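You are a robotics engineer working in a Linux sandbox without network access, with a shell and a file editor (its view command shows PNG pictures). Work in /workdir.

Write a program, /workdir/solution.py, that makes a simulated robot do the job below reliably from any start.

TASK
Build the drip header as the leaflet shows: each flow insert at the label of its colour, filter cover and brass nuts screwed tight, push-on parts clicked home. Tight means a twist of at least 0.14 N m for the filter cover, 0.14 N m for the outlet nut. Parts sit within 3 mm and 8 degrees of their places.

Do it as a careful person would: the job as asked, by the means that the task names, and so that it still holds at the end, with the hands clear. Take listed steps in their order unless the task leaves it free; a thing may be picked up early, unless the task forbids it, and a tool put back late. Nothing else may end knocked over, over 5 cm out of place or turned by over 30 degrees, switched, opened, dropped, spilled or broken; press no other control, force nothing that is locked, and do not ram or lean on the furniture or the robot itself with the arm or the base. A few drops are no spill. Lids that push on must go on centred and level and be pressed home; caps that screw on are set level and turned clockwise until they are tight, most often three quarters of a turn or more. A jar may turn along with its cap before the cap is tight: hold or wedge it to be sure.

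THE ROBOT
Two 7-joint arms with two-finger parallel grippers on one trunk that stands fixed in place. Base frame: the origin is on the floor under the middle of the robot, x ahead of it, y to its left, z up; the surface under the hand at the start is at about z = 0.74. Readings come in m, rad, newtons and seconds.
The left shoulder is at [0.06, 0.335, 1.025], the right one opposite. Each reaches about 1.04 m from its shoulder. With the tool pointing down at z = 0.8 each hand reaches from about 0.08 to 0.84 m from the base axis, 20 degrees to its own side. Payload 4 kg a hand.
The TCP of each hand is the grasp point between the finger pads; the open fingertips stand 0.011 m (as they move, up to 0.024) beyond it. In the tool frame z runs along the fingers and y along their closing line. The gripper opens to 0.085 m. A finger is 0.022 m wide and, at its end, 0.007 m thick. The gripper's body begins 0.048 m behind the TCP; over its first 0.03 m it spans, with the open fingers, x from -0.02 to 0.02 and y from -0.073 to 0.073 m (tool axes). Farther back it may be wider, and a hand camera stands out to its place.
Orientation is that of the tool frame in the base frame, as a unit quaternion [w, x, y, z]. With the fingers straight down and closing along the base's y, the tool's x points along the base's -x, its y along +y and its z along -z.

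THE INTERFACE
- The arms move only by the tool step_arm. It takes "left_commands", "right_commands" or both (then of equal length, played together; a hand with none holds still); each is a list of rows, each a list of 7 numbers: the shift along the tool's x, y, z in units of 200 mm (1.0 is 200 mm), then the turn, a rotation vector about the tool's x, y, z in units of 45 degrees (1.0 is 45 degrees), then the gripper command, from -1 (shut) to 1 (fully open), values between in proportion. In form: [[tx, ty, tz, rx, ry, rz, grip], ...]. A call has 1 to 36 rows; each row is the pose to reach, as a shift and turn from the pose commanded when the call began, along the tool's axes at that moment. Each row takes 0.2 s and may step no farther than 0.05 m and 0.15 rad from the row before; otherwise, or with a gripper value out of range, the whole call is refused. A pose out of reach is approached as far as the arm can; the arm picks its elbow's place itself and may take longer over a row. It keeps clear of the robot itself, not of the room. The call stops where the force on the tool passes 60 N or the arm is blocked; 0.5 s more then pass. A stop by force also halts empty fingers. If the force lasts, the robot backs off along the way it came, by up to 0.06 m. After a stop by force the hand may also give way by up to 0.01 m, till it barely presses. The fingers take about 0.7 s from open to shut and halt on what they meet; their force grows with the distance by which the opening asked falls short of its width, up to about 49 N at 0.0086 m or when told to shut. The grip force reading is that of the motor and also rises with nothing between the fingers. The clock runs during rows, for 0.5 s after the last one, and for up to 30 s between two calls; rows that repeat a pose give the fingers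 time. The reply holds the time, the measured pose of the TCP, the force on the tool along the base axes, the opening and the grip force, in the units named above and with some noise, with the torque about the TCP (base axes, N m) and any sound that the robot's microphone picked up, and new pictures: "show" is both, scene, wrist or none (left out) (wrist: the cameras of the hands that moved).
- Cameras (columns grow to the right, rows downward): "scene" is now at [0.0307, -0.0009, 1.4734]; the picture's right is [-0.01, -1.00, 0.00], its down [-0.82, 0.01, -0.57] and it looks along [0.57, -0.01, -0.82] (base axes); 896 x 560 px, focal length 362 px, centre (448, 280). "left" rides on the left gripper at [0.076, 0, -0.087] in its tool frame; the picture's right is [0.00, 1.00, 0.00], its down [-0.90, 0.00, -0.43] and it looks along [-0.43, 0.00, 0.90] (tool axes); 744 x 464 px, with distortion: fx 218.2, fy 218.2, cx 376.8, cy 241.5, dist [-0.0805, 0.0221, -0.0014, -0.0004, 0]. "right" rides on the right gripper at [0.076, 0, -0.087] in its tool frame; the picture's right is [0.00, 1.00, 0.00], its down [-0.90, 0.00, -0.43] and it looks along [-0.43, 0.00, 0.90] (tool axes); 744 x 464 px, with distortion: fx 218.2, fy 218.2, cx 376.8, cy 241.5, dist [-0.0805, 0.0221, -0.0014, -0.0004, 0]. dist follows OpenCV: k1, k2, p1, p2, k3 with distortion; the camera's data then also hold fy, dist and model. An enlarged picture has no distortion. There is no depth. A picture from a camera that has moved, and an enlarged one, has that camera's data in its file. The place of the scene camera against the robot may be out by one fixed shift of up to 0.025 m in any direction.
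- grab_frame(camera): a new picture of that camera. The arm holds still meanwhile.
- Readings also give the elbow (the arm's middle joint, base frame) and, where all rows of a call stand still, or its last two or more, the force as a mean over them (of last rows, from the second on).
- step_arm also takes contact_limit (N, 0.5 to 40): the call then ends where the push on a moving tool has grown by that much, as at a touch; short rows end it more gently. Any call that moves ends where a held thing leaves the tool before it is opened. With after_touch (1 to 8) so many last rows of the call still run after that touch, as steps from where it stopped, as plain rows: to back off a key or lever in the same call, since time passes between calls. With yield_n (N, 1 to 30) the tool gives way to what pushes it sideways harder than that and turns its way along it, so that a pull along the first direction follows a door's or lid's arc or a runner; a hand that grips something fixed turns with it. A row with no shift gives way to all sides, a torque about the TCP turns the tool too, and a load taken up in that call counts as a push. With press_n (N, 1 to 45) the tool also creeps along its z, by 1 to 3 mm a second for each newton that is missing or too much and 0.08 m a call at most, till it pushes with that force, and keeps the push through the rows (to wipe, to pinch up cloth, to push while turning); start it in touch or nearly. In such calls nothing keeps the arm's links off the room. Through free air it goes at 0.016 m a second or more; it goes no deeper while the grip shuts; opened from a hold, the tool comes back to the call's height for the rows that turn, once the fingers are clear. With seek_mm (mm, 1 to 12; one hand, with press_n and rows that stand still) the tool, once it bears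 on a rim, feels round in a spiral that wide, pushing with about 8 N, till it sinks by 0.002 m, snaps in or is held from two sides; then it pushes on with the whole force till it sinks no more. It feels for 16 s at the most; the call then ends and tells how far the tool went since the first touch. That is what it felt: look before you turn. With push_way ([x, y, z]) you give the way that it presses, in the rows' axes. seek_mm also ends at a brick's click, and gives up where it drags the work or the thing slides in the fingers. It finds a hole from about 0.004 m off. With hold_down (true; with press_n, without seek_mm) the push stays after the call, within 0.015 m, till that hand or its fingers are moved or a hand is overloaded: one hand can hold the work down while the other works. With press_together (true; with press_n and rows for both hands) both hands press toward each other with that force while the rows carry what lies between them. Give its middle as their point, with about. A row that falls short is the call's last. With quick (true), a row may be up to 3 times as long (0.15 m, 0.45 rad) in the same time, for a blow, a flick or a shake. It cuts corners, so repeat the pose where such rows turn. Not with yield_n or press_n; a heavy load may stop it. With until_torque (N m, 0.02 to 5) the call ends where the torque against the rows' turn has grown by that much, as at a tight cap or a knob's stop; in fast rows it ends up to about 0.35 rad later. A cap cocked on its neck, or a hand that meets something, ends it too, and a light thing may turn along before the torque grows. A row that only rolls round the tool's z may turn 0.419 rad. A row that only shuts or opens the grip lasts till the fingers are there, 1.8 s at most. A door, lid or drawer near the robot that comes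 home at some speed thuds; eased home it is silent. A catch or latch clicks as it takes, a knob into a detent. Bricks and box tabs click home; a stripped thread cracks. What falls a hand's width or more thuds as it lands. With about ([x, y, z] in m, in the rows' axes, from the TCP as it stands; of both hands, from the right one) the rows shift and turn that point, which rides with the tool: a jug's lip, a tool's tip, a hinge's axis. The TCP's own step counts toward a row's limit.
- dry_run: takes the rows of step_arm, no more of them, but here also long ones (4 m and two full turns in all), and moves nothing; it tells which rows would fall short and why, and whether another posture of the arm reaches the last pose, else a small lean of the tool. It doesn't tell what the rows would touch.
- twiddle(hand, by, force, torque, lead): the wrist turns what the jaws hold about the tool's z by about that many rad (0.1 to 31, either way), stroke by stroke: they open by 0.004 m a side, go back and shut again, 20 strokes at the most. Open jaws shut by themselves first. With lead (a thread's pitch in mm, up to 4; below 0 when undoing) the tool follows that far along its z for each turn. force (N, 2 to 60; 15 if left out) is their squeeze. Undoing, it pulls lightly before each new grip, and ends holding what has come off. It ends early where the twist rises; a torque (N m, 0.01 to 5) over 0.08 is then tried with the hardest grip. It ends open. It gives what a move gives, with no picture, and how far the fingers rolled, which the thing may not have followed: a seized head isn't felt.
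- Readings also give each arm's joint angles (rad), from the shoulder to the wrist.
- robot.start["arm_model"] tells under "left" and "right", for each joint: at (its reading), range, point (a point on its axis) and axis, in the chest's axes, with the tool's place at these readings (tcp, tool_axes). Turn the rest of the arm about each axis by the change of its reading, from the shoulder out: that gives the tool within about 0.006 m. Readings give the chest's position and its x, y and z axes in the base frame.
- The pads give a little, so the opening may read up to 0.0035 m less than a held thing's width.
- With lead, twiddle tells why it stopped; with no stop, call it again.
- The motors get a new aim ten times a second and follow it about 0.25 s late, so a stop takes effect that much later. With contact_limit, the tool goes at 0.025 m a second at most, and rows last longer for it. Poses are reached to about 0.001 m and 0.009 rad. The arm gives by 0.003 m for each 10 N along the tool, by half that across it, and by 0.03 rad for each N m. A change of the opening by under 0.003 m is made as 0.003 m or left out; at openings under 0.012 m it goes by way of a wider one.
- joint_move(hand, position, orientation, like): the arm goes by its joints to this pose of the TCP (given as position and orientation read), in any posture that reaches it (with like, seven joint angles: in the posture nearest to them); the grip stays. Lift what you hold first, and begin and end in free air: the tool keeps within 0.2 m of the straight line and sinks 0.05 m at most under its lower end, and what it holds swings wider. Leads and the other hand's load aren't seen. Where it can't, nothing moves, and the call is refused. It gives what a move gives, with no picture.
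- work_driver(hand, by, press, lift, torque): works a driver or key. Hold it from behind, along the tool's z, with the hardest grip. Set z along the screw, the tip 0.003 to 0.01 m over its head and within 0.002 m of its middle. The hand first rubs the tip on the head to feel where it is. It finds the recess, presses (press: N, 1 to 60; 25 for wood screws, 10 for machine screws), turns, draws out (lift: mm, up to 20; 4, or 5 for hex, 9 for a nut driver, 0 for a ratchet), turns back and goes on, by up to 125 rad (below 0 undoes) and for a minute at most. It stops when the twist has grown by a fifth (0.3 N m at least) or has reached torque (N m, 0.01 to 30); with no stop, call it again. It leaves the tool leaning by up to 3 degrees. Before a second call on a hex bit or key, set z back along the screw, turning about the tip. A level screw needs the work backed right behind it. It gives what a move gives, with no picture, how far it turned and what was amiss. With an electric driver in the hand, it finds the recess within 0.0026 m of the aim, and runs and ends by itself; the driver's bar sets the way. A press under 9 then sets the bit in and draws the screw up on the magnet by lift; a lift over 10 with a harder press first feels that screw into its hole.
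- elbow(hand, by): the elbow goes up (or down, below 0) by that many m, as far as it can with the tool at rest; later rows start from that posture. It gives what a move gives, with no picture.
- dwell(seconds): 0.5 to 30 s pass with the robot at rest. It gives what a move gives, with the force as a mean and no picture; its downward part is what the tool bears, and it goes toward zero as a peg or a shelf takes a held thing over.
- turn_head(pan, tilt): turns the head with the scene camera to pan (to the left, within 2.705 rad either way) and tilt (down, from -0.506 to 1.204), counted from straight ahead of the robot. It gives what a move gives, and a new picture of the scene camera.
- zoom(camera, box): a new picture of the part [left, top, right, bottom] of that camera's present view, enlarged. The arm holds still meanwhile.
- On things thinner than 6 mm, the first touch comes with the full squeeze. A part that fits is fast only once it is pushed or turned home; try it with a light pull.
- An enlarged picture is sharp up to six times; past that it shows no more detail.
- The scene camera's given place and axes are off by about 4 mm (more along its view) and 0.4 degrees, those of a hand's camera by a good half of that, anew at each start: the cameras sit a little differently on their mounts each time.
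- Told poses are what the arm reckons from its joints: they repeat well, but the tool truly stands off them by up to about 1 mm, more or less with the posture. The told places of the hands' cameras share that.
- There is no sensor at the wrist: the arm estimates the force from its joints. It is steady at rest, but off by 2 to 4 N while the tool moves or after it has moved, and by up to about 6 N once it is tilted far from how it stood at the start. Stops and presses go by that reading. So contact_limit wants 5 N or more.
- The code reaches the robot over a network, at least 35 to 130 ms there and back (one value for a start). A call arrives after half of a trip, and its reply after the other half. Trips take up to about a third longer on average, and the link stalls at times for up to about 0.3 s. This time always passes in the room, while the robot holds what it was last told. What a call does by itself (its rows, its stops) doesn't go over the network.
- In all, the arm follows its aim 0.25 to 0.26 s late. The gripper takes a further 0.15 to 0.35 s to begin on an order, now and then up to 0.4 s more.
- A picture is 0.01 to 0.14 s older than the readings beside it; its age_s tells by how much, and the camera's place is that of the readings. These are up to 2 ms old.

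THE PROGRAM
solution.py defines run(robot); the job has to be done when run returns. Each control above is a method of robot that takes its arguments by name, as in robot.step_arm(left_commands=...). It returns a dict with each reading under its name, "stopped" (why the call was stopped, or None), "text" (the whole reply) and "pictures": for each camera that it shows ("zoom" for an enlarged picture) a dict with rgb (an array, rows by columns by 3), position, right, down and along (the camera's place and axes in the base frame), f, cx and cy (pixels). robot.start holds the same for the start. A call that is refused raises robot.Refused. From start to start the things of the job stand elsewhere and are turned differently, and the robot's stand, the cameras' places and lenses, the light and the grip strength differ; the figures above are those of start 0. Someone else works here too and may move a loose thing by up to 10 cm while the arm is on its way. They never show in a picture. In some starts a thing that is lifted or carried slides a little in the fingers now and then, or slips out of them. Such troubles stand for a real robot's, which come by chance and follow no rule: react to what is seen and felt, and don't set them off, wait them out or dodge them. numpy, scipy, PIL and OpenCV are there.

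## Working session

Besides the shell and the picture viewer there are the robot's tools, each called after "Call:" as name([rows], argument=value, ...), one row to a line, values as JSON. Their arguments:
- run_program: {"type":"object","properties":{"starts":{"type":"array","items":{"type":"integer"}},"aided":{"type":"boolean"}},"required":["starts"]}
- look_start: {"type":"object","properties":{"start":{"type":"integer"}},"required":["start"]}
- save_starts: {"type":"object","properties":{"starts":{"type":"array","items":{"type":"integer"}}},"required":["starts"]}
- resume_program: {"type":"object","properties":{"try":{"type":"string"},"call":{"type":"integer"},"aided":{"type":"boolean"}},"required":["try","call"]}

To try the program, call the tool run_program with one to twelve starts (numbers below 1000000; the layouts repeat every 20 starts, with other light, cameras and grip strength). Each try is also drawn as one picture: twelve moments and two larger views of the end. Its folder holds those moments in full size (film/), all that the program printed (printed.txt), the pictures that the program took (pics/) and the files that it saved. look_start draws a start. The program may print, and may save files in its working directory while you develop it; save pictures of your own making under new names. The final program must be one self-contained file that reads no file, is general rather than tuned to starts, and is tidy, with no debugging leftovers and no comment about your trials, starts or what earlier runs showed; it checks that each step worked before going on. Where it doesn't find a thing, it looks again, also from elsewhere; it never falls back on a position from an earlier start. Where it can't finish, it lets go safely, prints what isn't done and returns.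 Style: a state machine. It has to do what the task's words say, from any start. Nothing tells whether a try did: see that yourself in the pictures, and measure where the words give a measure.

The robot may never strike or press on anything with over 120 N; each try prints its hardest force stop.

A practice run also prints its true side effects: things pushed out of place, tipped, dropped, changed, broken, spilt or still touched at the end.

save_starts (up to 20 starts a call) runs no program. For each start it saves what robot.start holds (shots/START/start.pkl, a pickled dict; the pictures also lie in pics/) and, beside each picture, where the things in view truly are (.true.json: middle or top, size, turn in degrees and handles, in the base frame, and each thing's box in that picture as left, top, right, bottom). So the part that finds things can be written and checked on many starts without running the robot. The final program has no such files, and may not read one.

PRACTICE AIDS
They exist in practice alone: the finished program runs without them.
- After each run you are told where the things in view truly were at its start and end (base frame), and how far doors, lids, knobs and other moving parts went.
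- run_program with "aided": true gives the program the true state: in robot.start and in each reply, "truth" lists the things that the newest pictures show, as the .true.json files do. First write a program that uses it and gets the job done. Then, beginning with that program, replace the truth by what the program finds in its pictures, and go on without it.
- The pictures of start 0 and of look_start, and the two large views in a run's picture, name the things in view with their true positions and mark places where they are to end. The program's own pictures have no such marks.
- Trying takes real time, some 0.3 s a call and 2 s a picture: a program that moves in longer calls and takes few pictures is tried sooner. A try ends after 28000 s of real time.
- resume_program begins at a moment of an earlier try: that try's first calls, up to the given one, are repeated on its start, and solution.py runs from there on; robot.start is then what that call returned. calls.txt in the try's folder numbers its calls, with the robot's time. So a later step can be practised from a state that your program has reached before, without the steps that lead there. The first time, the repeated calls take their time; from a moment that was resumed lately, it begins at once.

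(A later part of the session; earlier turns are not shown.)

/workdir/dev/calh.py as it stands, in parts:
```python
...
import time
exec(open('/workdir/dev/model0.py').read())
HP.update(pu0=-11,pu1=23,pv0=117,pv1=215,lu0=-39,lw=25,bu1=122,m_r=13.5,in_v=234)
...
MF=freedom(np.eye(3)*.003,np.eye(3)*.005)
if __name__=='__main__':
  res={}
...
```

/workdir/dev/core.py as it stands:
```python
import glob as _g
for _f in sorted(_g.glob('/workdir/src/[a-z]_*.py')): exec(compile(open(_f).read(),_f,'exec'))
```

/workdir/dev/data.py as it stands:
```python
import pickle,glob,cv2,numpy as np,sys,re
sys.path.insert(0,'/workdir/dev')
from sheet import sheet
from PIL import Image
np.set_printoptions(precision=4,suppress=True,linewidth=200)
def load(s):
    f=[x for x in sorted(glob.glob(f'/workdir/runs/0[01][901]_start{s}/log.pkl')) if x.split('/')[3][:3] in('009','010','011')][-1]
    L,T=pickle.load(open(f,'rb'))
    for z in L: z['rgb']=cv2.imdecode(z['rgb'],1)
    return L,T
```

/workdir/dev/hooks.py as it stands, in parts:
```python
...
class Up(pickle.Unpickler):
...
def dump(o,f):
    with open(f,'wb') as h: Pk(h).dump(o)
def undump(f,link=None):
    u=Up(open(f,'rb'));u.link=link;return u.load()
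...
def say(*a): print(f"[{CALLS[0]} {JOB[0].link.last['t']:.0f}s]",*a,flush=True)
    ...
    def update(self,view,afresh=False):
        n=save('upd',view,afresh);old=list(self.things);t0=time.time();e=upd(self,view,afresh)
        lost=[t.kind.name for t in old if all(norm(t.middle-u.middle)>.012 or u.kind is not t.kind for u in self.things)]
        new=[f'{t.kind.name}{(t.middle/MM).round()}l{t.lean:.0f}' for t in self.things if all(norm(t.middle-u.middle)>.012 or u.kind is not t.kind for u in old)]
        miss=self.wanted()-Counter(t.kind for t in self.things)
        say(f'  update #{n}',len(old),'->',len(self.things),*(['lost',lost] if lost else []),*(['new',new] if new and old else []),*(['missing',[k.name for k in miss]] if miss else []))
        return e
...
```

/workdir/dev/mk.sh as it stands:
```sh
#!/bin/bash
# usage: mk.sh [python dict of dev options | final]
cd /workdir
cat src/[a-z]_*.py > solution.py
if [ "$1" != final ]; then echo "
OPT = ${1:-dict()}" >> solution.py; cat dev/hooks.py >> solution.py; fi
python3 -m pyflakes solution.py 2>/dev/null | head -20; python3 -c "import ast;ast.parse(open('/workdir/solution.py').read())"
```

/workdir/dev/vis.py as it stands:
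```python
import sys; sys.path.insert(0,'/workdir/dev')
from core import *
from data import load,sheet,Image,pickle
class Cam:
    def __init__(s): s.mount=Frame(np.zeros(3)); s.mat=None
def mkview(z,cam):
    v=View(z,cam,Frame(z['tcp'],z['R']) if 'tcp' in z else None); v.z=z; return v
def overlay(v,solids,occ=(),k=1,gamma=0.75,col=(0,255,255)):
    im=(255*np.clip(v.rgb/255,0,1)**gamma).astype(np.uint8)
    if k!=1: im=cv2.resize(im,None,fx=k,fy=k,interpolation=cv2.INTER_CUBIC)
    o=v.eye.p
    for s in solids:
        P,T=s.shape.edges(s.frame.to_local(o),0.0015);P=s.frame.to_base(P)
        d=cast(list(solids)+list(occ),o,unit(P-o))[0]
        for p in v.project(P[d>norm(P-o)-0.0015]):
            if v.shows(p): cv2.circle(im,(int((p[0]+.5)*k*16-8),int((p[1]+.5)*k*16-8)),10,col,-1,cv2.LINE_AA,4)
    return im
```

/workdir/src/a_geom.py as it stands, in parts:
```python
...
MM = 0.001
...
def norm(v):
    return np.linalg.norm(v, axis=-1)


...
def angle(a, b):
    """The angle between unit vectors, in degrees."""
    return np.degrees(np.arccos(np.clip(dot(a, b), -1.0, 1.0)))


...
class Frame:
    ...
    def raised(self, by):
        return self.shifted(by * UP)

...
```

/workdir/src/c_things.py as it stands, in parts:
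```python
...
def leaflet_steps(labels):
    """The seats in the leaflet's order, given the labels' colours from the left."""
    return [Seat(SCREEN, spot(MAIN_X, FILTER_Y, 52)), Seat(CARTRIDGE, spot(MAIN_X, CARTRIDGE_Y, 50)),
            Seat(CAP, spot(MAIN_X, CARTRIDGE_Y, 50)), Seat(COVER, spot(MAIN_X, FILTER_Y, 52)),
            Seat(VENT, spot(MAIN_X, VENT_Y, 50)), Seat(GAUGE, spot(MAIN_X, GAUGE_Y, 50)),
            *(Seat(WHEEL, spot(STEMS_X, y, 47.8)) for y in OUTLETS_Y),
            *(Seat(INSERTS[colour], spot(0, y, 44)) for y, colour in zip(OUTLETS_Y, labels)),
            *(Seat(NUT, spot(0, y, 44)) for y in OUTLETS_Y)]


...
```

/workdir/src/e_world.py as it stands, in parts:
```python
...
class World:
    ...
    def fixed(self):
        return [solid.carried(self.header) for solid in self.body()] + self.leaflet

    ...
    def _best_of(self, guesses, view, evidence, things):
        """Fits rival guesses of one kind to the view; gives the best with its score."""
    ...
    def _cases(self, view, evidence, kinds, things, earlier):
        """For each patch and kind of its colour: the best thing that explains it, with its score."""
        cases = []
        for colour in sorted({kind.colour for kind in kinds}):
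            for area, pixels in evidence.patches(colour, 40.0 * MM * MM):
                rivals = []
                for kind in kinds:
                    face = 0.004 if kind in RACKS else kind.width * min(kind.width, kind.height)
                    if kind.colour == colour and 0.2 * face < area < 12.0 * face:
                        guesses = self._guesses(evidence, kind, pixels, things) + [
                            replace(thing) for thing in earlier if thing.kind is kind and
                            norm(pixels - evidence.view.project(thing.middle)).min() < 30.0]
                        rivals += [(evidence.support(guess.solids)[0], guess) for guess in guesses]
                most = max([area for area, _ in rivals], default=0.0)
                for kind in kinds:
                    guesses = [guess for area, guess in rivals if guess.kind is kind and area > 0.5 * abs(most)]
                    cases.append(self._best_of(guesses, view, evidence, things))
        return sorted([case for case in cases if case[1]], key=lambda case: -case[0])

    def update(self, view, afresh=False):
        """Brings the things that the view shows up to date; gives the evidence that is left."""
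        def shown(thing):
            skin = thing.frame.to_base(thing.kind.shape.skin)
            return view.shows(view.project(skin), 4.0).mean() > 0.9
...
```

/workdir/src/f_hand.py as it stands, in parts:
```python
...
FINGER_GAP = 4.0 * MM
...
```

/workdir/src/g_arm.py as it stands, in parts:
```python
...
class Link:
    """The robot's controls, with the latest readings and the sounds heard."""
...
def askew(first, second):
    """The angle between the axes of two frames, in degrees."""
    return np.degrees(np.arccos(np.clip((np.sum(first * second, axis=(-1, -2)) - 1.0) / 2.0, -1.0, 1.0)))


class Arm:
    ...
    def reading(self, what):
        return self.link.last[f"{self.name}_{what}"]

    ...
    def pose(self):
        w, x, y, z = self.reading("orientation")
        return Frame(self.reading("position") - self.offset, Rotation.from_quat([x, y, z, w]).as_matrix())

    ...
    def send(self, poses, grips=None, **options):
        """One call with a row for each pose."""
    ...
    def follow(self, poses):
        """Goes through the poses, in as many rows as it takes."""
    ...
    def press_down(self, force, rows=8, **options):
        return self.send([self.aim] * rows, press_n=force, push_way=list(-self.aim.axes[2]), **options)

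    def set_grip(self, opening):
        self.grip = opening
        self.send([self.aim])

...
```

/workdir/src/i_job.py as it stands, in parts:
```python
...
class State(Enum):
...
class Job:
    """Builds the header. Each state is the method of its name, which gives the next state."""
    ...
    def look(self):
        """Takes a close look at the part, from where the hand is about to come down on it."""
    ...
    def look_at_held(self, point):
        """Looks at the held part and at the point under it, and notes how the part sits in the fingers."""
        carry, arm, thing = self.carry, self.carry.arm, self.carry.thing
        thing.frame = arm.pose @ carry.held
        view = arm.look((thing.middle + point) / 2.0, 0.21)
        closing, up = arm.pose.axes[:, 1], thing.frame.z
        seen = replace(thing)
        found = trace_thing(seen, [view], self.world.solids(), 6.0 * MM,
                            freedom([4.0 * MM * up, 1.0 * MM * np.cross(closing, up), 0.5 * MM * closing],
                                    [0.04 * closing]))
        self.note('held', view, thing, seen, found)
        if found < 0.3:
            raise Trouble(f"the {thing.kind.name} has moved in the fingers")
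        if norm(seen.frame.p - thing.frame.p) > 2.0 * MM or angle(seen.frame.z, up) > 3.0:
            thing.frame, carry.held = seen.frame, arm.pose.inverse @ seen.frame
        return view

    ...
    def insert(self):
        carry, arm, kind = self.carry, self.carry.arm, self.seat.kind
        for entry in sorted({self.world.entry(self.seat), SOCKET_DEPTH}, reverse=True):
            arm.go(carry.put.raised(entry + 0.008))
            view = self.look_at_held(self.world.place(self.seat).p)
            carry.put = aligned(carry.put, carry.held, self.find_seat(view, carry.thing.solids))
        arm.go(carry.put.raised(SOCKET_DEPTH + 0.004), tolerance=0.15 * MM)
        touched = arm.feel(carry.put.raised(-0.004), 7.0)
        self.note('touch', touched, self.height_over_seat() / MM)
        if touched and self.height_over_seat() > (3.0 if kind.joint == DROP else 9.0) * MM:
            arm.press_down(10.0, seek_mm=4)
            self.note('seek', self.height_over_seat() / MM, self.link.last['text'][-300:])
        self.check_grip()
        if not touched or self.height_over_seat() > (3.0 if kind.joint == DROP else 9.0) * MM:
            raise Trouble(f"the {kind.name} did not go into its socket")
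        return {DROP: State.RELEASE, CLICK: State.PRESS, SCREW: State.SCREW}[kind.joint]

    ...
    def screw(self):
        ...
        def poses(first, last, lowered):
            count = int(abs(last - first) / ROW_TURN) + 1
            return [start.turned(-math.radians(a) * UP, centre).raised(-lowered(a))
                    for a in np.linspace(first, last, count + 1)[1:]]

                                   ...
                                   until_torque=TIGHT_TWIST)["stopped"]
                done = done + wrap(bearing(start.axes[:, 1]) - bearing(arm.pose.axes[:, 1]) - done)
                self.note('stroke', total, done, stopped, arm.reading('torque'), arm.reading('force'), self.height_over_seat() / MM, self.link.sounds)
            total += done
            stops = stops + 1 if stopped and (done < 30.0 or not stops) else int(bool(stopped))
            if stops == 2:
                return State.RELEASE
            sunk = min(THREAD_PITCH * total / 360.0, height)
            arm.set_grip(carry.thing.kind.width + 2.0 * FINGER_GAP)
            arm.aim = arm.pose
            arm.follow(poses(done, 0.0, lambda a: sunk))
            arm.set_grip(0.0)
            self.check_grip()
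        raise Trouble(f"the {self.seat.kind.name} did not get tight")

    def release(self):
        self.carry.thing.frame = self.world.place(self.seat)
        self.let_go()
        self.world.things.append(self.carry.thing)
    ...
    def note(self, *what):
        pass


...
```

```bash
cd /workdir && head -150 runs/011_start0/printed.txt | cut -c1-220 | grep -v "^\[.*SURVEY" | head -130
```

```text
[0 0s] SET_UP
[41 86s]   update #1 0 -> 20
[44 100s]   update #2 20 -> 20
[44 100s] GRASP filter screen left lean 0  looks 1 (0.665,0.255,0.779) q113 t0 r0 s0.52 -> (0.723,0.119,0.831) q63 t0 r0 s0.81 seat 
[60 121s]   held #3 [ 0.33 -0.62 -0.5 ] -0.0deg f0.79 w20.4
[60 121s]   seat [-0.62  0.55 -0.08] 0.67
[65 127s]   touch True 11.28
[66 135s]   seek 0.08 ince the first touch: [-0.0015, 0.0006, 0.0003]
chest position: [0.0, 0.0, 1.0248]
chest axes: [[1.0, 0.0, 0.0], [0.0, 1.0, 0.0], [0.0, 0.0, 1.0]]
head pan, tilt: [0.002, 1.0]
stopped in row 8 (left hand): it sank and bears again, or is held from two sides; the commanded pose is now the measured one
[70 140s]   seat [-1.04  0.72  0.1 ] 0.69
[70 140s]   inspect #4 dz -0.2 f0.96
[72 145s]   update #5 19 -> 19
[72 145s] GRASP pressure cartridge left lean 0  looks 1 (0.472,0.171,0.784) q63 t10 r0 s0.82 -> (0.719,0.057,0.834) q239 t10 r0 s0.52 seat 
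[89 170s]   held #6 [ 0.27  0.55 -0.92] -0.2deg f0.53 w18.1
[89 170s]   seat [-0.63  0.56 -0.13] 0.59
[94 177s]   touch True 1.13
[98 184s]   seat [-0.55  0.68 -0.11] 0.62
[98 184s]   inspect #7 dz 0.3 f0.71
[100 190s]   update #8 18 -> 18
[100 190s] GRASP cartridge cap left lean 92  looks 1 (0.663,0.434,0.769) q196 t2 r0 s0.61 -> (0.441,-0.181,0.770) q189 t0 r0 s0.98 mat 
[113 214s] SET_DOWN
[114 214s]   held #9 [ 0.76  0.22 -0.5 ] -1.9deg f0.67 w35.7
[119 220s]   down -0.44
[126 238s]   update #10 18 -> 18
[126 238s] GRASP cartridge cap right lean 90  looks 1 (0.436,-0.177,0.771) q205 t-35 r-0 s0.89 -> (0.723,0.044,0.832) q288 t55 r0 s0.82 seat 
[143 262s]   held #11 [ 0.06  0.64 -0.3 ] 0.2deg f0.88 w35.9
[143 262s]   seat [-0.55  0.85  0.02] 0.81
[148 266s]   held #12 [-0.24  0.92 -0.17] 0.3deg f0.87 w35.9
[148 266s]   seat [-0.46  0.8  -0.14] 0.75
[153 272s]   touch True 13.98
[154 275s]   seek 1.38 e the first touch: [-0.0001, -0.0005, -0.0125]
chest position: [0.0, 0.0, 1.0248]
chest axes: [[1.0, 0.0, 0.0], [0.0, 1.0, 0.0], [0.0, 0.0, 1.0]]
head pan, tilt: [0.002, 1.0]
stopped in row 8 (right hand): it sank and bears again, or is held from two sides; the commanded pose is now the measured one
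[155 277s]   press 22.0 0.48 
[156 280s]   heard snap
[156 280s]   press 34.0 -0.52 snap
[161 287s]   seat [-0.11  0.73  0.26] 0.74
[161 287s]   inspect #13 dz 0.1 f0.99
[163 295s]   update #14 17 -> 17
[163 295s] GRASP filter cover right lean 92  looks 1 (0.438,0.342,0.778) q258 t42 r15 s0.89 -> (0.461,-0.041,0.810) q144 t-50 r0 s0.70 mat 
[176 319s] SET_DOWN
[177 319s]   held #15 [ 0.13 -0.9   0.23] -0.4deg f0.59 w46.8
[182 324s]   down 0.82
[187 342s]   update #16 17 -> 17
[187 342s] GRASP filter cover left lean 0  looks 1 (0.454,-0.024,0.815) q136 t10 r0 s0.86 -> (0.721,0.116,0.866) q250 t10 r0 s0.55 seat 120.0
[201 364s]   held #17 [-0.34  0.22  0.89] -0.3deg f0.60 w48.1
[201 364s]   seat [-0.82  1.25 -0.03] 0.77
[206 368s]   held #18 [-0.16  0.07  1.08] -0.3deg f0.62 w48.1
[206 368s]   seat [-1.13  1.24 -0.09] 0.75
[211 374s]   touch True 7.22
[212 379s]   stroke 0.0 120.6 None [0.05, -0.54, 0.1] [-1.2, -4.2, 2.1] 6.52 snap
[216 390s]   stroke 120.6 120.11 None [0.01, -0.2, 0.16] [-2.6, -2.1, 1.7] 6.02 snap
[220 402s]   stroke 240.71 120.37 None [-0.32, 0.42, 0.07] [3.5, -3.2, 1.0] 5.72 snap
[224 414s]   stroke 361.08 119.86 None [-0.33, 0.09, 0.07] [1.4, -2.9, 1.8] 3.72 snap
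[228 427s]   stroke 480.93 119.87 None [-0.49, 0.24, 0.01] [5.7, -8.2, -1.0] 3.32 snap
[232 440s]   stroke 600.8 120.02 None [-0.44, 0.4, 0.09] [5.3, -12.1, -0.4] 2.82 snap
[236 453s]   stroke 720.83 119.99 None [-1.03, -0.23, -0.1] [8.7, -20.8, 0.3] 3.02 snap
[240 464s]   stroke 840.82 120.97 None [-0.95, 0.21, -0.07] [21.1, -35.2, -0.8] 0.52 snap
[244 475s]   stroke 961.79 120.26 None [-0.01, -0.36, 0.01] [-4.7, -2.2, 2.8] 0.92 snap
[248 489s]   stroke 1082.05 119.7 None [0.02, -0.09, 0.05] [-2.7, -3.6, 3.7] -0.08 snap
[252 501s]   stroke 1201.76 120.12 None [-0.33, -0.29, 0.16] [0.1, -6.1, 1.9] -0.08 snap
[256 514s]   stroke 1321.87 120.35 None [-0.13, 0.18, 0.03] [7.2, -13.7, -0.3] -1.38 snap
[260 528s]   stroke 1442.22 119.92 None [-0.2, 0.53, 0.03] [14.1, -23.9, -0.1] -0.58 snap
[264 540s]   stroke 1562.14 120.49 None [-0.63, -0.24, -0.01] [18.3, -32.2, -0.3] -1.78 snap
[268 550s]   stroke 1682.64 120.17 None [0.13, 0.02, 0.11] [1.3, -3.7, 2.0] -1.08 snap
[272 564s]   stroke 1802.81 119.85 None [0.14, -0.53, 0.03] [-1.1, -3.6, 1.7] -1.58 snap
[276 574s]   stroke 1922.67 73.05 stopped in row 11 (left hand): the torque grew by the amount asked; the commanded pose is now the measured one [-0.02, -0.1, -0.13] [1.4, -0.4, -0.7] -0.48 snap
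[280 582s]   stroke 1995.72 7.62 stopped in row 3 (left hand): the torque grew by the amount asked; the commanded pose is now the measured one [-0.09, -0.11, -0.31] [0.5, 0.6, 1.7] 0.52 snap
[284 588s]   seat [-1.    0.27  0.08] 0.56
[284 588s]   inspect #19 dz 0.3 f0.40
[286 594s]   update #20 16 -> 15 lost ['air vent'] missing ['air vent']
[291 600s]   update #21 15 -> 16 new ['air vent[459. 248. 752.]l88']
[293 612s]   update #22 16 -> 15 lost ['air vent'] missing ['air vent']
[298 618s]   update #23 15 -> 16 new ['air vent[459. 248. 752.]l87']
[300 629s]   update #24 16 -> 15 lost ['pressure gauge'] missing ['pressure gauge']
[305 634s]   update #25 15 -> 16 new ['pressure gauge[380. 215. 760.]l0']
[307 646s]   update #26 16 -> 15 lost ['air vent'] missing ['air vent']
[312 652s]   update #27 15 -> 16 new ['air vent[459. 248. 752.]l87']
[314 663s]   update #28 16 -> 16
[314 663s] GRASP air vent left lean 85  looks 5 (0.483,0.259,0.768) q198 t-30 r-0 s0.50 -> (0.722,-0.171,0.842) q86 t55 r0 s0.79 seat 
[331 688s]   held #29 [-1.4  -0.41 -1.37] 0.0deg f0.78 w25.2
[331 688s]   seat [ 0.86  0.86 -0.02] 0.87
[336 694s]   touch False -1.89
INSERT: the air vent did not go into its socket
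[336 694s] RECOVER
[344 706s]   update #30 16 -> 16
[347 719s]   update #31 16 -> 16
[347 719s] GRASP air vent right lean 0  looks 1 (0.722,-0.186,0.847) q243 t0 r0 s0.61 -> (0.722,-0.186,0.849) q77 t0 r0 s0.69 seat 
[363 744s]   held #32 [ 0.96 -1.06 -0.01] 0.3deg f0.81 w26.0
[363 744s]   seat [0.7  0.13 0.03] 0.62
[368 750s]   touch True 10.8
[369 756s]   seek -1.7 irst touch: [-0.001, -0.0011, -0.0126]
chest position: [-0.0001, -0.0001, 1.0247]
chest axes: [[1.0, 0.0, 0.0], [0.0, 1.0, 0.0], [0.0, 0.0, 1.0]]
head pan, tilt: [0.002, 1.0]
stopped in row 8 (right hand): it sank and bears again, or is held from two sides; the commanded pose is now the measured one
[370 758s]   press 22.0 -2.2 
[371 760s]   heard snap
[371 760s]   press 34.0 -3.4 snap
[376 767s]   seat [0.64 0.6  0.03] 0.77
[376 767s]   inspect #33 dz -1.3 f0.81
[378 774s]   update #34 15 -> 15
[378 774s] GRASP pressure gauge right lean 0  looks 1 (0.379,0.210,0.782) q55 t-20 r0 s0.98 -> (0.721,-0.073,0.834) q70 t-20 r0 s0.75 seat 
[394 797s]   held #35 [-0.43 -0.6   0.2 ] 0.9deg f0.47 w40.7
[394 797s]   seat [ 0.22  0.66 -0.01] 0.76
[399 804s]   touch True -0.1
[400 806s]   press 22.0 -1.0 
[401 808s]   heard snap
[401 808s]   press 34.0 -2.3 snap
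[406 814s]   seat [0.17 0.66 0.  ] 0.74
[406 814s]   inspect #36 dz -0.6 f0.48
[406 814s] FINISH
Not done: handwheel (click home), handwheel (click home), handwheel (click home), handwheel (click home), blue flow insert (drop in), yellow flow insert (drop in), green flow insert (drop in), orange flow insert (drop in
[408 823s] END real 691 cpu 62 troubles 1
```

```bash
cd /workdir && sed -n 212,222p runs/011_start0/calls.txt | cut -c1-300; ls runs/011_start0 | head -20; cat > dev/dbg.py <<'EOF'
import sys,glob; sys.path.insert(0,'/workdir/dev')
from vis import *
OPT={}
exec(open('/workdir/dev/hooks.py').read())
def get(run,n):
    f=glob.glob(f'/workdir/runs/{run}*/d{n:03d}_*.pkl')[0];return undump(f)
def show(ims,name='o.png',w=None,cols=None):
    w=w or 620;cols=cols or (1 if len(ims)==1 else 2 if len(ims)<=4 else 3)
    ims=[cv2.resize(i,(w,int(i.shape[0]*w/i.shape[1])),interpolation=cv2.INTER_AREA) for i in ims];h=max(i.shape[0] for i in ims)
    o=np.zeros((h*((len(ims)-1)//cols+1),w*cols,3),np.uint8)
    for k,i in enumerate(ims): o[k//cols*h:k//cols*h+i.shape[0],k%cols*w:k%cols*w+w]=i
    cv2.imwrite('/workdir/dev/'+name,o[:,:,::-1])
def pic(run,n,redo=True):
    d=get(run,n);W,T,v=d[:3]
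    if isinstance(d[3],bool):
        if redo: W.update(v,d[3])
        im=overlay(v,[t.solid for t in W.things],W.fixed())
        if d[3]: im=im[130:900,100:1700].copy()
    else: im=overlay(v,[(d[4] if isinstance(d[4],Thing) else d[3]).solid],W.fixed()+v.hand)
    cv2.putText(im,f'{run} #{n}',(5,20),0,.6,(255,255,255),2);return im
if __name__=='__main__':
    run=None;ims=[]
    for a in sys.argv[1:]:
        if '_' in a: run=a if a.endswith('/') else a;continue
        ims.append(pic(run,int(a)))
    show(ims,w=1500 if len(ims)==1 and ims[0].shape[1]>1000 else 744 if len(ims)<=2 else 560)
EOF
sed -i "s#runs/{run}\*/#runs/{run}/#" dev/dbg.py; cd dev; python3 dbg.py 011_start0 20 22 24 26 28 29
```

```text
212 378.6 s step_arm
213 379.8 s step_arm
214 383.8 s step_arm
215 385.7 s step_arm
216 390.5 s step_arm
217 391.7 s step_arm
218 395.7 s step_arm
219 397.6 s step_arm
220 401.6 s step_arm
221 403.9 s step_arm
222 407.9 s step_arm
calls.txt
d001_upd.pkl
d002_upd.pkl
d003_held.pkl
d004_insp.pkl
d005_upd.pkl
d006_held.pkl
d007_insp.pkl
d008_upd.pkl
d009_held.pkl
d010_upd.pkl
d011_held.pkl
d012_held.pkl
d013_insp.pkl
d014_upd.pkl
d015_held.pkl
d016_upd.pkl
d017_held.pkl
d018_held.pkl
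d019_insp.pkl
```

View /workdir/dev/o.png

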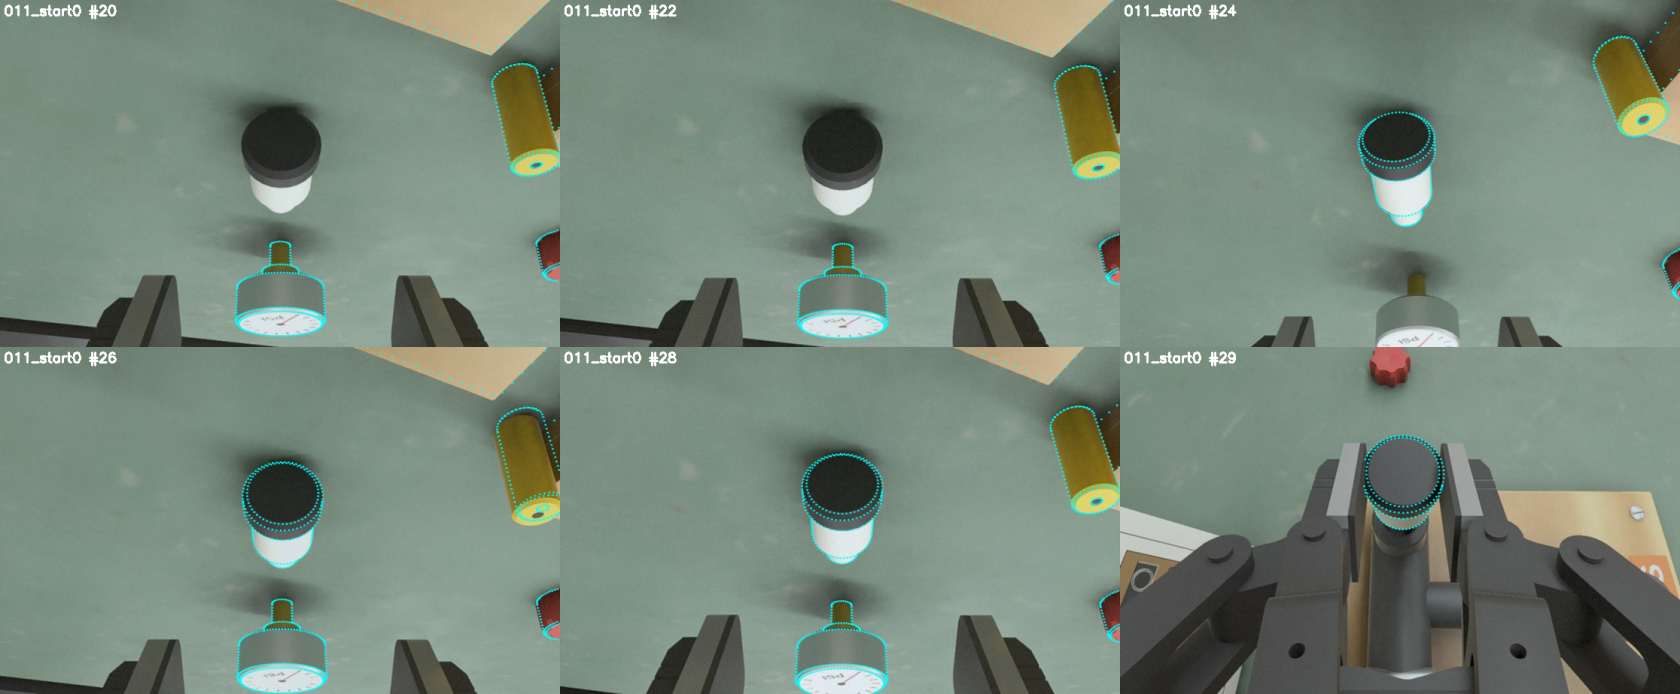

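```bash
cd /workdir && cat > dev/ed.py <<'EOF'
def sub(p,a,b):
    p='/workdir/src/'+p if '/' not in p else p
    s=open(p).read(); assert s.count(a)==1,(p,a,s.count(a)); open(p,'w').write(s.replace(a,b))
def between(p,a,b,new):
    "replace from the start of a up to (not including) b"
    p='/workdir/src/'+p if '/' not in p else p
    s=open(p).read(); assert s.count(a)==1,(a,s.count(a)); i=s.index(a); j=s.index(b,i) if b else len(s); open(p,'w').write(s[:i]+new+s[j:])
EOF
cd dev && python3 - <<'EOF'
from ed import *
sub('e_world.py','''                    cases.append(self._best_of(guesses, view, evidence, things))
''','''                    cases.append(self._best_of(guesses, view, evidence, things))
        for thing in earlier:
            score, same = self._best_of([replace(thing)] * (thing.kind in kinds), view, evidence, things)
            if same:
                same.sure = same.sure and bool(thing.sure or thing.kind.mark)
                cases.append((0.97 * score, same))
''')
sub('c_things.py','VENT_Y, 50)','VENT_Y, 49)');sub('c_things.py','GAUGE_Y, 50)','GAUGE_Y, 49)')
sub('i_job.py','''        if norm(seen.frame.p - thing.frame.p) > 2.0 * MM or angle(seen.frame.z, up) > 3.0:
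            thing.frame, carry.held = seen.frame, arm.pose.inverse @ seen.frame
''','''        thing.frame, carry.held = seen.frame, arm.pose.inverse @ seen.frame
''')
sub('i_job.py','carry.put.raised(-0.004), 7.0','carry.put.raised(-0.007), 7.0')
sub('i_job.py',"self.link.last['text'][-300:]","self.link.last['text'].split('first touch:')[-1][:28]")
sub('i_job.py','''            arm.set_grip(carry.thing.kind.width + 2.0 * FINGER_GAP)
            arm.aim = arm.pose
            arm.follow(poses(done, 0.0, lambda a: sunk))
            arm.set_grip(0.0)
''','''            arm.set_grip(carry.thing.kind.width + 2.0 * FINGER_GAP)
            self.note('open', (arm.pose.p - arm.aim.p) / MM, askew(arm.pose.axes, arm.aim.axes), arm.width / MM, arm.reading('force'))
            arm.aim = arm.pose
            arm.follow(poses(done, 0.0, lambda a: sunk))
            self.note('back', (arm.pose.p - arm.aim.p) / MM, askew(arm.pose.axes, arm.aim.axes), arm.reading('force'),np.array(arm.reading('joint angles')))
            arm.look(centre,0.2)
            self.note('true',[(t['centre'],t.get('tilt'),t.get('yaw')) for t in TRUTH[0] if t['name']=='filter cover'])
            arm.set_grip(0.0)
            self.note('shut', (arm.pose.p - arm.aim.p) / MM, askew(arm.pose.axes, arm.aim.axes), arm.width / MM, arm.reading('force'))
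''')
EOF
ls ../runs/011_start0/s0*; ./mk.sh "dict(until=4,resume='/workdir/runs/011_start0/s0211_screw.pkl')"
```

```text
../runs/011_start0/s0041_plan.pkl
../runs/011_start0/s0044_grasp.pkl
../runs/011_start0/s0044_plan.pkl
../runs/011_start0/s0055_insert.pkl
../runs/011_start0/s0070_plan.pkl
../runs/011_start0/s0072_grasp.pkl
../runs/011_start0/s0072_plan.pkl
../runs/011_start0/s0084_insert.pkl
../runs/011_start0/s0098_plan.pkl
../runs/011_start0/s0100_grasp.pkl
../runs/011_start0/s0100_plan.pkl
../runs/011_start0/s0121_plan.pkl
../runs/011_start0/s0126_grasp.pkl
../runs/011_start0/s0126_plan.pkl
../runs/011_start0/s0138_insert.pkl
../runs/011_start0/s0154_press.pkl
../runs/011_start0/s0161_plan.pkl
../runs/011_start0/s0163_grasp.pkl
../runs/011_start0/s0163_plan.pkl
../runs/011_start0/s0184_plan.pkl
../runs/011_start0/s0187_grasp.pkl
../runs/011_start0/s0187_plan.pkl
../runs/011_start0/s0196_insert.pkl
../runs/011_start0/s0211_screw.pkl
../runs/011_start0/s0284_plan.pkl
../runs/011_start0/s0291_plan.pkl
../runs/011_start0/s0298_plan.pkl
../runs/011_start0/s0305_plan.pkl
../runs/011_start0/s0312_plan.pkl
../runs/011_start0/s0314_grasp.pkl
../runs/011_start0/s0314_plan.pkl
../runs/011_start0/s0326_insert.pkl
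../runs/011_start0/s0336_recover.pkl
../runs/011_start0/s0344_plan.pkl
../runs/011_start0/s0347_grasp.pkl
../runs/011_start0/s0347_plan.pkl
../runs/011_start0/s0358_insert.pkl
../runs/011_start0/s0369_press.pkl
../runs/011_start0/s0376_plan.pkl
../runs/011_start0/s0378_grasp.pkl
../runs/011_start0/s0378_plan.pkl
../runs/011_start0/s0389_insert.pkl
../runs/011_start0/s0399_press.pkl
```

Call:
resume_program(try="runs/011_start0", call=211, aided=true)

```text
start 0: the program crashed; ended at 374 s after 0 calls; force stops 0; side effects: drip cover is still touched; picture: runs/012_start0/film.png
truly, at the start (base frame, m): filter screen middle [0.664, 0.255, 0.773], turned -122.0 degrees; pressure cartridge middle [0.47, 0.168, 0.758], turned 96.0 degrees; blue flow insert middle [0.568, 0.079, 0.756], turned 79.0 degrees; yellow flow insert middle [0.519, 0.197, 0.756], turned -106.0 degrees; green flow insert middle [0.559, -0.029, 0.756], turned -41.0 degrees; orange flow insert middle [0.404, 0.02, 0.756], turned 162.0 degrees; filter cover middle [0.438, 0.377, 0.763], turned -8.0 degrees; cartridge cap middle [0.675, 0.44, 0.757], turned -65.0 degrees; pressure gauge middle [0.379, 0.215, 0.76], turned 136.0 degrees; air vent middle [0.457, 0.248, 0.751], turned 131.0 degrees; valve handwheel middle [0.439, 0.088, 0.748], turned -2.0 degrees; valve handwheel middle [0.729, -0.304, 0.748], turned 3.0 degrees; valve handwheel middle [0.713, -0.231, 0.748], turned -169.0 degrees; valve handwheel middle [0.416, -0.101, 0.748], turned 69.0 degrees; outlet nut middle [0.515, -0.116, 0.754], turned -11.0 degrees; outlet nut middle [0.35, -0.102, 0.754], turned -9.0 degrees
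truly, at the end (base frame, m): filter screen middle [0.722, 0.12, 0.825], turned 179.0 degrees; pressure cartridge middle [0.722, 0.059, 0.808], turned -114.0 degrees; blue flow insert middle [0.568, 0.079, 0.756], turned 79.0 degrees; yellow flow insert middle [0.519, 0.197, 0.756], turned -106.0 degrees; green flow insert middle [0.559, -0.029, 0.756], turned -41.0 degrees; orange flow insert middle [0.404, 0.02, 0.756], turned 162.0 degrees; filter cover middle [0.722, 0.12, 0.834], turned -20.0 degrees; cartridge cap middle [0.722, 0.06, 0.811], turned -179.0 degrees; pressure gauge middle [0.379, 0.215, 0.76], turned 136.0 degrees; air vent middle [0.457, 0.248, 0.751], turned 131.0 degrees; valve handwheel middle [0.439, 0.088, 0.748], turned -2.0 degrees; valve handwheel middle [0.729, -0.304, 0.748], turned 3.0 degrees; valve handwheel middle [0.713, -0.231, 0.748], turned -169.0 degrees; valve handwheel middle [0.416, -0.101, 0.748], turned 69.0 degrees; outlet nut middle [0.515, -0.116, 0.754], turned -11.0 degrees; outlet nut middle [0.35, -0.102, 0.754], turned -9.0 degrees
Traceback (most recent call last):
  File "solution.py", line 2219, in run
    t0=time.time();job=Job(robot)
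                       ~~~^^^^^^^
  File "solution.py", line 1710, in __init__
    self.arms = [Arm(self.link, name) for name in HANDS]
                 ~~~^^^^^^^^^^^^^^^^^
  File "solution.py", line 1327, in __init__
    self.lens = self.pose.inverse @ camera_frame(start["pictures"][name])
                                                 ~~~~~~~~~~~~~~~~~^^^^^^
KeyError: 'left'
```

```bash
cd /workdir/dev && python3 - <<'EOF'
from ed import *
between('/workdir/dev/hooks.py',"    t0=time.time();job=Job(robot)","    pickle.dump(job.link.robot.start","""    t0=time.time()
    if OPT.get('resume'):
        link=Link(robot);link.robot=type('R',(),{'__getattr__':lambda s,k:getattr(robot,k)})()
        link.robot.start=pickle.load(open(os.path.dirname(OPT['resume'])+'/start.pkl','rb'));CALLS[0]=int(os.path.basename(OPT['resume'])[1:5])
        job,name=undump(OPT['resume'],link)
        first=getattr(State,name.upper());Job.set_up=lambda self:first
    else: job=Job(robot)
""")
EOF
./mk.sh "dict(until=4,resume='/workdir/runs/011_start0/s0211_screw.pkl')"; wc -l ../src/*
```

```text
   129 ../src/a_geom.py
   171 ../src/b_solids.py
   182 ../src/c_things.py
   284 ../src/d_view.py
   401 ../src/e_world.py
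   102 ../src/f_hand.py
   231 ../src/g_arm.py
   177 ../src/h_plan.py
   464 ../src/i_job.py
  2141 total
```

Call:
resume_program(try="runs/011_start0", call=211, aided=true)

```text
start 0: the program ran to its end; ended at 533 s after 66 calls; force stops 0; side effects: none; picture: runs/013_start0/film.png
truly, at the start (base frame, m): filter screen middle [0.664, 0.255, 0.773], turned -122.0 degrees; pressure cartridge middle [0.47, 0.168, 0.758], turned 96.0 degrees; blue flow insert middle [0.568, 0.079, 0.756], turned 79.0 degrees; yellow flow insert middle [0.519, 0.197, 0.756], turned -106.0 degrees; green flow insert middle [0.559, -0.029, 0.756], turned -41.0 degrees; orange flow insert middle [0.404, 0.02, 0.756], turned 162.0 degrees; filter cover middle [0.438, 0.377, 0.763], turned -8.0 degrees; cartridge cap middle [0.675, 0.44, 0.757], turned -65.0 degrees; pressure gauge middle [0.379, 0.215, 0.76], turned 136.0 degrees; air vent middle [0.457, 0.248, 0.751], turned 131.0 degrees; valve handwheel middle [0.439, 0.088, 0.748], turned -2.0 degrees; valve handwheel middle [0.729, -0.304, 0.748], turned 3.0 degrees; valve handwheel middle [0.713, -0.231, 0.748], turned -169.0 degrees; valve handwheel middle [0.416, -0.101, 0.748], turned 69.0 degrees; outlet nut middle [0.515, -0.116, 0.754], turned -11.0 degrees; outlet nut middle [0.35, -0.102, 0.754], turned -9.0 degrees
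truly, at the end (base frame, m): filter screen middle [0.722, 0.12, 0.825], turned 179.0 degrees; blue flow insert middle [0.568, 0.079, 0.756], turned 79.0 degrees; yellow flow insert middle [0.519, 0.197, 0.756], turned -106.0 degrees; green flow insert middle [0.559, -0.029, 0.756], turned -41.0 degrees; orange flow insert middle [0.404, 0.02, 0.756], turned 162.0 degrees; filter cover middle [0.722, 0.12, 0.829], turned -18.0 degrees; cartridge cap middle [0.722, 0.06, 0.811], turned -179.0 degrees; pressure gauge middle [0.379, 0.215, 0.76], turned 136.0 degrees; air vent middle [0.457, 0.248, 0.751], turned 131.0 degrees; valve handwheel middle [0.439, 0.088, 0.748], turned -2.0 degrees; valve handwheel middle [0.729, -0.304, 0.748], turned 3.0 degrees; valve handwheel middle [0.713, -0.231, 0.748], turned -169.0 degrees; valve handwheel middle [0.416, -0.101, 0.748], turned 69.0 degrees; outlet nut middle [0.515, -0.116, 0.754], turned -11.0 degrees; outlet nut middle [0.35, -0.102, 0.754], turned -9.0 degrees; outlet nut middle [0.319, -0.216, 0.754], turned 10.0 degrees
   back [-0.6   0.1   0.44] 0.37 [0.3, 0.0, -0.8] [ 0.51  1.05  0.43  0.75 -0.23  1.31 -1.04]
[250 468s]   true [([0.722, 0.12, 0.831], 0, 54.0)]
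[251 470s]   shut [-0.2  -0.4  -0.26] 0.54 48.3 [-0.6, -0.1, -0.8]
[252 475s]   stroke 961.2 120.11 None [-0.05, -0.28, 0.05] [-0.3, -3.2, 1.4] 1.42 
[253 477s]   open [-0.66  0.09 -0.19] 0.46 57.1 [0.0, -0.5, -0.4]
[254 481s]   back [-0.2  -0.2   0.31] 0.15 [-0.6, 0.6, 0.0] [ 0.52  1.05  0.44  0.76 -0.23  1.3  -1.04]
[255 481s]   true [([0.722, 0.12, 0.83], 0, -66.0)]
[256 483s]   shut [-0.1  -0.3   0.61] 0.34 47.3 [-0.7, 0.6, 0.1]
[257 489s]   stroke 1081.3 119.86 None [-0.05, 0.12, 0.15] [-1.0, -2.4, 2.9] 1.32 
[258 491s]   open [-0.76 -0.81  1.37] 0.45 56.1 [-0.9, 0.7, -0.2]
[259 495s]   back [ 1.4   0.   -0.23] 0.51 [0.5, 0.5, 0.0] [ 0.52  1.05  0.44  0.76 -0.22  1.29 -1.04]
[260 495s]   true [([0.722, 0.12, 0.83], 0, 174.0)]
[261 497s]   shut [ 0.9   0.4  -0.53] 0.56 48.7 [0.6, 0.4, 0.0]
[262 501s]   stroke 1201.17 120.42 None [-0.29, -0.23, 0.17] [-1.6, -2.9, 2.5] -0.58 
[263 502s]   open [-0.26 -2.21  0.14] 0.69 56.7 [-0.8, 0.2, 0.5]
[264 506s]   back [ 0.8   3.1  -1.66] 0.78 [-0.1, 0.5, -0.5] [ 0.51  1.06  0.41  0.74 -0.2   1.31 -1.06]
[265 506s]   true [([0.722, 0.12, 0.829], 0, 59.0)]
[266 508s]   shut [ 2.1   2.1  -0.86] 0.56 48.7 [3.4, -1.7, 0.7]
[267 512s]   stroke 1321.59 78.66 stopped in row 12 (left hand): the torque grew by the amount asked; the commanded pose is now the measured one [-0.11, 0.01, 0.08] [-0.1, 0.5, -0.4] -1.18 
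[268 513s]   open [-0.1  0.  -0.1] 0.16 56.5 [-0.2, 0.7, -0.9]
[269 516s]   back [ 0.   -1.    0.12] 0.38 [-0.7, 0.0, 0.5] [ 0.51  1.05  0.39  0.76 -0.18  1.29 -1.07]
[270 516s]   true [([0.722, 0.12, 0.829], 0, -20.0)]
[271 518s]   shut [-0.1  -0.2   0.42] 0.34 48.1 [-0.5, -0.2, 0.5]
[272 519s]   stroke 1400.25 0.49 stopped in row 2 (left hand): the torque grew by the amount asked; the commanded pose is now the measured one [-0.14, 0.13, -0.04] [0.7, 1.6, 0.7] 0.32 
[276 525s]   seat [-1.03  0.22  0.1 ] 0.54
[276 525s]   inspect #1 dz 0.3 f0.44
[276 525s] FINISH
Not done: air vent (click home), pressure gauge (click home), handwheel (click home), handwheel (click home), handwheel (click home), handwheel (click home), blue flow insert (drop in), yellow flow insert (drop in), green flow insert (drop in), orange flow insert (drop in), brass nut (screw tight), brass nut (screw tight), brass nut (screw tight), brass nut (screw tight).
[277 532s] END real 142 cpu 1 troubles 0
```

```bash
cd /workdir && head -42 runs/013_start0/printed.txt | cut -c1-150
```

```text
[211 374s] SET_UP
[212 379s]   stroke 0.0 120.53 None [0.06, -0.55, 0.07] [-1.5, -4.2, 2.4] 6.52 
[213 381s]   open [-0.66 -1.21  0.67] 0.61 56.7 [-0.8, -0.1, 0.4]
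[214 385s]   back [ 0.2   1.9  -0.13] 0.72 [-0.3, 0.6, -0.6] [ 0.53  1.06  0.48  0.73 -0.26  1.33 -1.04]
[215 385s]   true [([0.722, 0.12, 0.834], 0, -141.0)]
[216 386s]   shut [ 1.1   0.9  -0.03] 0.42 48.1 [2.5, 0.6, 1.7]
[217 391s]   stroke 120.53 119.61 None [-0.17, -0.12, -0.08] [2.2, -2.7, 2.1] 6.12 
[218 393s]   open [-0.26 -2.71  0.84] 0.3 56.7 [0.5, 0.7, -0.6]
[219 397s]   back [ 1.    4.6  -1.37] 0.22 [-0.2, 0.4, 0.0] [ 0.52  1.05  0.46  0.75 -0.26  1.31 -1.03]
[220 397s]   true [([0.722, 0.12, 0.833], 0, 124.0)]
[221 399s]   shut [ 2.1   2.1  -0.67] 0.48 48.1 [3.7, -1.3, -0.6]
[222 403s]   stroke 240.14 120.22 None [-0.4, 0.11, 0.09] [2.3, -6.9, 1.3] 4.72 
[223 405s]   open [ 0.34 -4.31  0.2 ] 0.72 56.7 [-0.1, 0.9, -0.8]
[224 409s]   back [ 1.   6.9 -1.1] 0.36 [1.2, -2.5, 0.6] [ 0.52  1.05  0.47  0.75 -0.25  1.31 -1.03]
[225 409s]   true [([0.722, 0.12, 0.833], 0, 141.0)]
[226 411s]   shut [3.8 4.2 0.7] 0.92 48.7 [7.1, -4.8, -0.7]
[227 416s]   stroke 360.36 119.8 None [-0.58, 0.36, 0.11] [6.2, -16.1, -0.4] 5.42 
[228 418s]   open [ 0.84 -6.31  1.57] 1.11 56.5 [-0.8, 0.2, -1.7]
[229 422s]   back [ 2.9  10.7  -2.33] 1.31 [6.5, -5.9, -2.2] [ 0.52  1.05  0.47  0.77 -0.23  1.29 -1.03]
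[230 422s]   true [([0.722, 0.12, 0.834], 0, -172.0)]
[231 424s]   shut [ 6.4   6.8  -0.53] 1.63 46.8 [12.6, -8.8, -0.5]
[232 428s]   stroke 480.16 120.61 None [-1.18, 0.16, 0.07] [12.7, -26.4, -0.9] 3.72 
[233 429s]   open [-0.56 14.99 -2.77] 1.56 56.5 [0.1, -0.3, -0.8]
[234 433s]   back [-0.1   0.1  -0.36] 0.44 [-1.2, 0.8, -0.3] [ 0.52  1.04  0.44  0.76 -0.23  1.29 -1.03]
[235 433s]   true [([0.722, 0.12, 0.833], 0, 54.0)]
[236 435s]   shut [-0.4  -0.1  -0.16] 0.44 48.3 [-1.0, 0.7, -0.5]
[237 440s]   stroke 600.76 120.19 None [-0.03, -0.26, 0.08] [0.0, -2.7, 1.7] 3.02 
[238 441s]   open [-0.56 -0.01 -0.3 ] 0.27 57.1 [-0.1, 0.3, -0.9]
[239 445s]   back [ 0.3  -0.2   0.41] 0.34 [-0.3, 0.0, 0.1] [ 0.52  1.05  0.44  0.75 -0.23  1.3  -1.04]
[240 445s]   true [([0.722, 0.12, 0.832], 0, -66.0)]
[241 447s]   shut [-0.1  -0.2   0.41] 0.28 47.3 [-0.7, 0.1, -0.3]
[242 452s]   stroke 720.96 120.13 None [-0.02, -0.31, 0.06] [-2.8, -1.5, 2.0] 3.12 
[243 453s]   open [ 0.14 -0.31 -0.23] 0.37 57.1 [-0.5, 0.3, -0.3]
[244 457s]   back [ 0.5  -0.2   0.87] 0.57 [0.1, 0.4, 0.4] [ 0.51  1.05  0.43  0.74 -0.23  1.31 -1.05]
[245 457s]   true [([0.722, 0.12, 0.832], 0, 174.0)]
[246 459s]   shut [0.4  0.5  0.27] 0.26 48.7 [0.5, 0.3, 0.9]
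[247 463s]   stroke 841.09 120.11 None [0.15, -0.1, 0.13] [0.9, -4.2, 0.9] 2.32 
[248 464s]   open [0.64 0.19 0.14] 0.51 56.7 [-0.4, 0.1, -1.1]
[249 468s]   back [-0.6   0.1   0.44] 0.37 [0.3, 0.0, -0.8] [ 0.51  1.05  0.43  0.75 -0.23  1.31 -1.04]
[250 468s]   true [([0.722, 0.12, 0.831], 0, 54.0)]
[251 470s]   shut [-0.2  -0.4  -0.26] 0.54 48.3 [-0.6, -0.1, -0.8]
[252 475s]   stroke 961.2 120.11 None [-0.05, -0.28, 0.05] [-0.3, -3.2, 1.4] 1.42 
```

```bash
cd /workdir/dev && cat > exp1.py <<'EOF'
def press(self):
    a=self.carry.arm;p0=a.pose
    def sh(t,r=None): say(t,(a.pose.p-p0.p)/MM,np.array(a.reading('force')),[l for l in self.link.last['text'].split('\n') if not l.startswith(('left','right','chest','head','t:'))])
    a.press_down(25.0);sh('p25')
    a.press_down(40.0);sh('p40')
    a.send([a.aim]);sh('still')
    a.send([a.aim]*3);sh('still3')
    a.send([a.aim.raised(.001)]);sh('up1')
    a.press_down(40.0);sh('p40')
    a.set_grip(self.carry.thing.kind.width+.008);sh('open')
    a.send([a.aim]*3);sh('still3')
    for k in range(3):
        a.send([a.aim.raised(.004)]*2);sh('up4')
    a.send([a.aim.raised(.03)]*2);sh('up30')
    return State.FINISH
Job.press=press
EOF
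./mk.sh "dict(exp='/workdir/dev/exp1.py',resume='/workdir/runs/011_start0/s0154_press.pkl')"
```

```text
(no output)
```

Call:
resume_program(try="runs/011_start0", call=154)

```text
start 0: the program ran to its end; ended at 300 s after 13 calls; force stops 0; side effects: none; picture: runs/014_start0/film.png
truly, at the start (base frame, m): filter screen middle [0.664, 0.255, 0.773], turned -122.0 degrees; pressure cartridge middle [0.47, 0.168, 0.758], turned 96.0 degrees; blue flow insert middle [0.568, 0.079, 0.756], turned 79.0 degrees; yellow flow insert middle [0.519, 0.197, 0.756], turned -106.0 degrees; green flow insert middle [0.559, -0.029, 0.756], turned -41.0 degrees; orange flow insert middle [0.404, 0.02, 0.756], turned 162.0 degrees; filter cover middle [0.438, 0.377, 0.763], turned -8.0 degrees; cartridge cap middle [0.675, 0.44, 0.757], turned -65.0 degrees; pressure gauge middle [0.379, 0.215, 0.76], turned 136.0 degrees; air vent middle [0.457, 0.248, 0.751], turned 131.0 degrees; valve handwheel middle [0.439, 0.088, 0.748], turned -2.0 degrees; valve handwheel middle [0.729, -0.304, 0.748], turned 3.0 degrees; valve handwheel middle [0.713, -0.231, 0.748], turned -169.0 degrees; valve handwheel middle [0.416, -0.101, 0.748], turned 69.0 degrees; outlet nut middle [0.515, -0.116, 0.754], turned -11.0 degrees; outlet nut middle [0.35, -0.102, 0.754], turned -9.0 degrees
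truly, at the end (base frame, m): filter screen middle [0.722, 0.12, 0.825], turned 179.0 degrees; pressure cartridge middle [0.722, 0.059, 0.808], turned -114.0 degrees; blue flow insert middle [0.568, 0.079, 0.756], turned 79.0 degrees; yellow flow insert middle [0.519, 0.197, 0.756], turned -106.0 degrees; green flow insert middle [0.559, -0.029, 0.756], turned -41.0 degrees; orange flow insert middle [0.404, 0.02, 0.756], turned 162.0 degrees; filter cover middle [0.438, 0.377, 0.763], turned -8.0 degrees; cartridge cap middle [0.722, 0.06, 0.811], turned -179.0 degrees; pressure gauge middle [0.379, 0.215, 0.76], turned 136.0 degrees; air vent middle [0.457, 0.248, 0.751], turned 131.0 degrees; valve handwheel middle [0.439, 0.088, 0.748], turned -2.0 degrees; valve handwheel middle [0.729, -0.304, 0.748], turned 3.0 degrees; valve handwheel middle [0.713, -0.231, 0.748], turned -169.0 degrees; valve handwheel middle [0.416, -0.101, 0.748], turned 69.0 degrees; outlet nut middle [0.515, -0.116, 0.754], turned -11.0 degrees; outlet nut middle [0.35, -0.102, 0.754], turned -9.0 degrees
[154 275s] SET_UP
[155 277s] p25 [ 0.2 -0.4 -0.8] [-8.3 -3.6 24.7] []
[156 280s]   heard snap
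[156 280s] p40 [-0.5  0.  -2. ] [-14.4  -7.7  40.2] ['heard: snap']
[157 280s] still [-0.5  0.  -2.1] [-13.9  -5.2  38.9] []
[158 282s] still3 [-0.5  0.  -2.1] [-13.8  -5.2  38.8] []
[159 282s] up1 [-0.5  0.  -2.2] [-13.7  -7.5  39.6] []
[160 284s] p40 [-0.5  0.  -2.2] [-14.6  -7.2  40.3] []
[161 287s] open [-0.5 -0.1 -2.2] [-1.3  1.3  0.7] []
[162 288s] still3 [-0.5 -0.1 -2.3] [-1.4  1.2  0.7] []
[163 289s] up4 [ -0.3  -0.3 -31.4] [-0.7 -1.2  0.3] []
[164 290s] up4 [ -0.2  -0.4 -27.2] [-2.1  0.   1.3] []
[165 291s] up4 [ -0.3  -0.4 -23.1] [-1.5  0.6  2.3] []
[166 292s] up30 [0.1 1.7 7. ] [-1.2  0.   0.6] []
[166 292s] FINISH
Not done: cartridge cap (click home), filter cover (screw tight), air vent (click home), pressure gauge (click home), handwheel (click home), handwheel (click home), handwheel (click home), handwheel (click home), blue flow insert (drop in), yellow flow insert (drop in), green flow insert (drop in), orange flow insert (drop in), brass nut (screw tight), brass nut (screw tight), brass nut (screw tight), brass nut (screw tight).
[167 300s] END real 21 cpu 1 troubles 0
```

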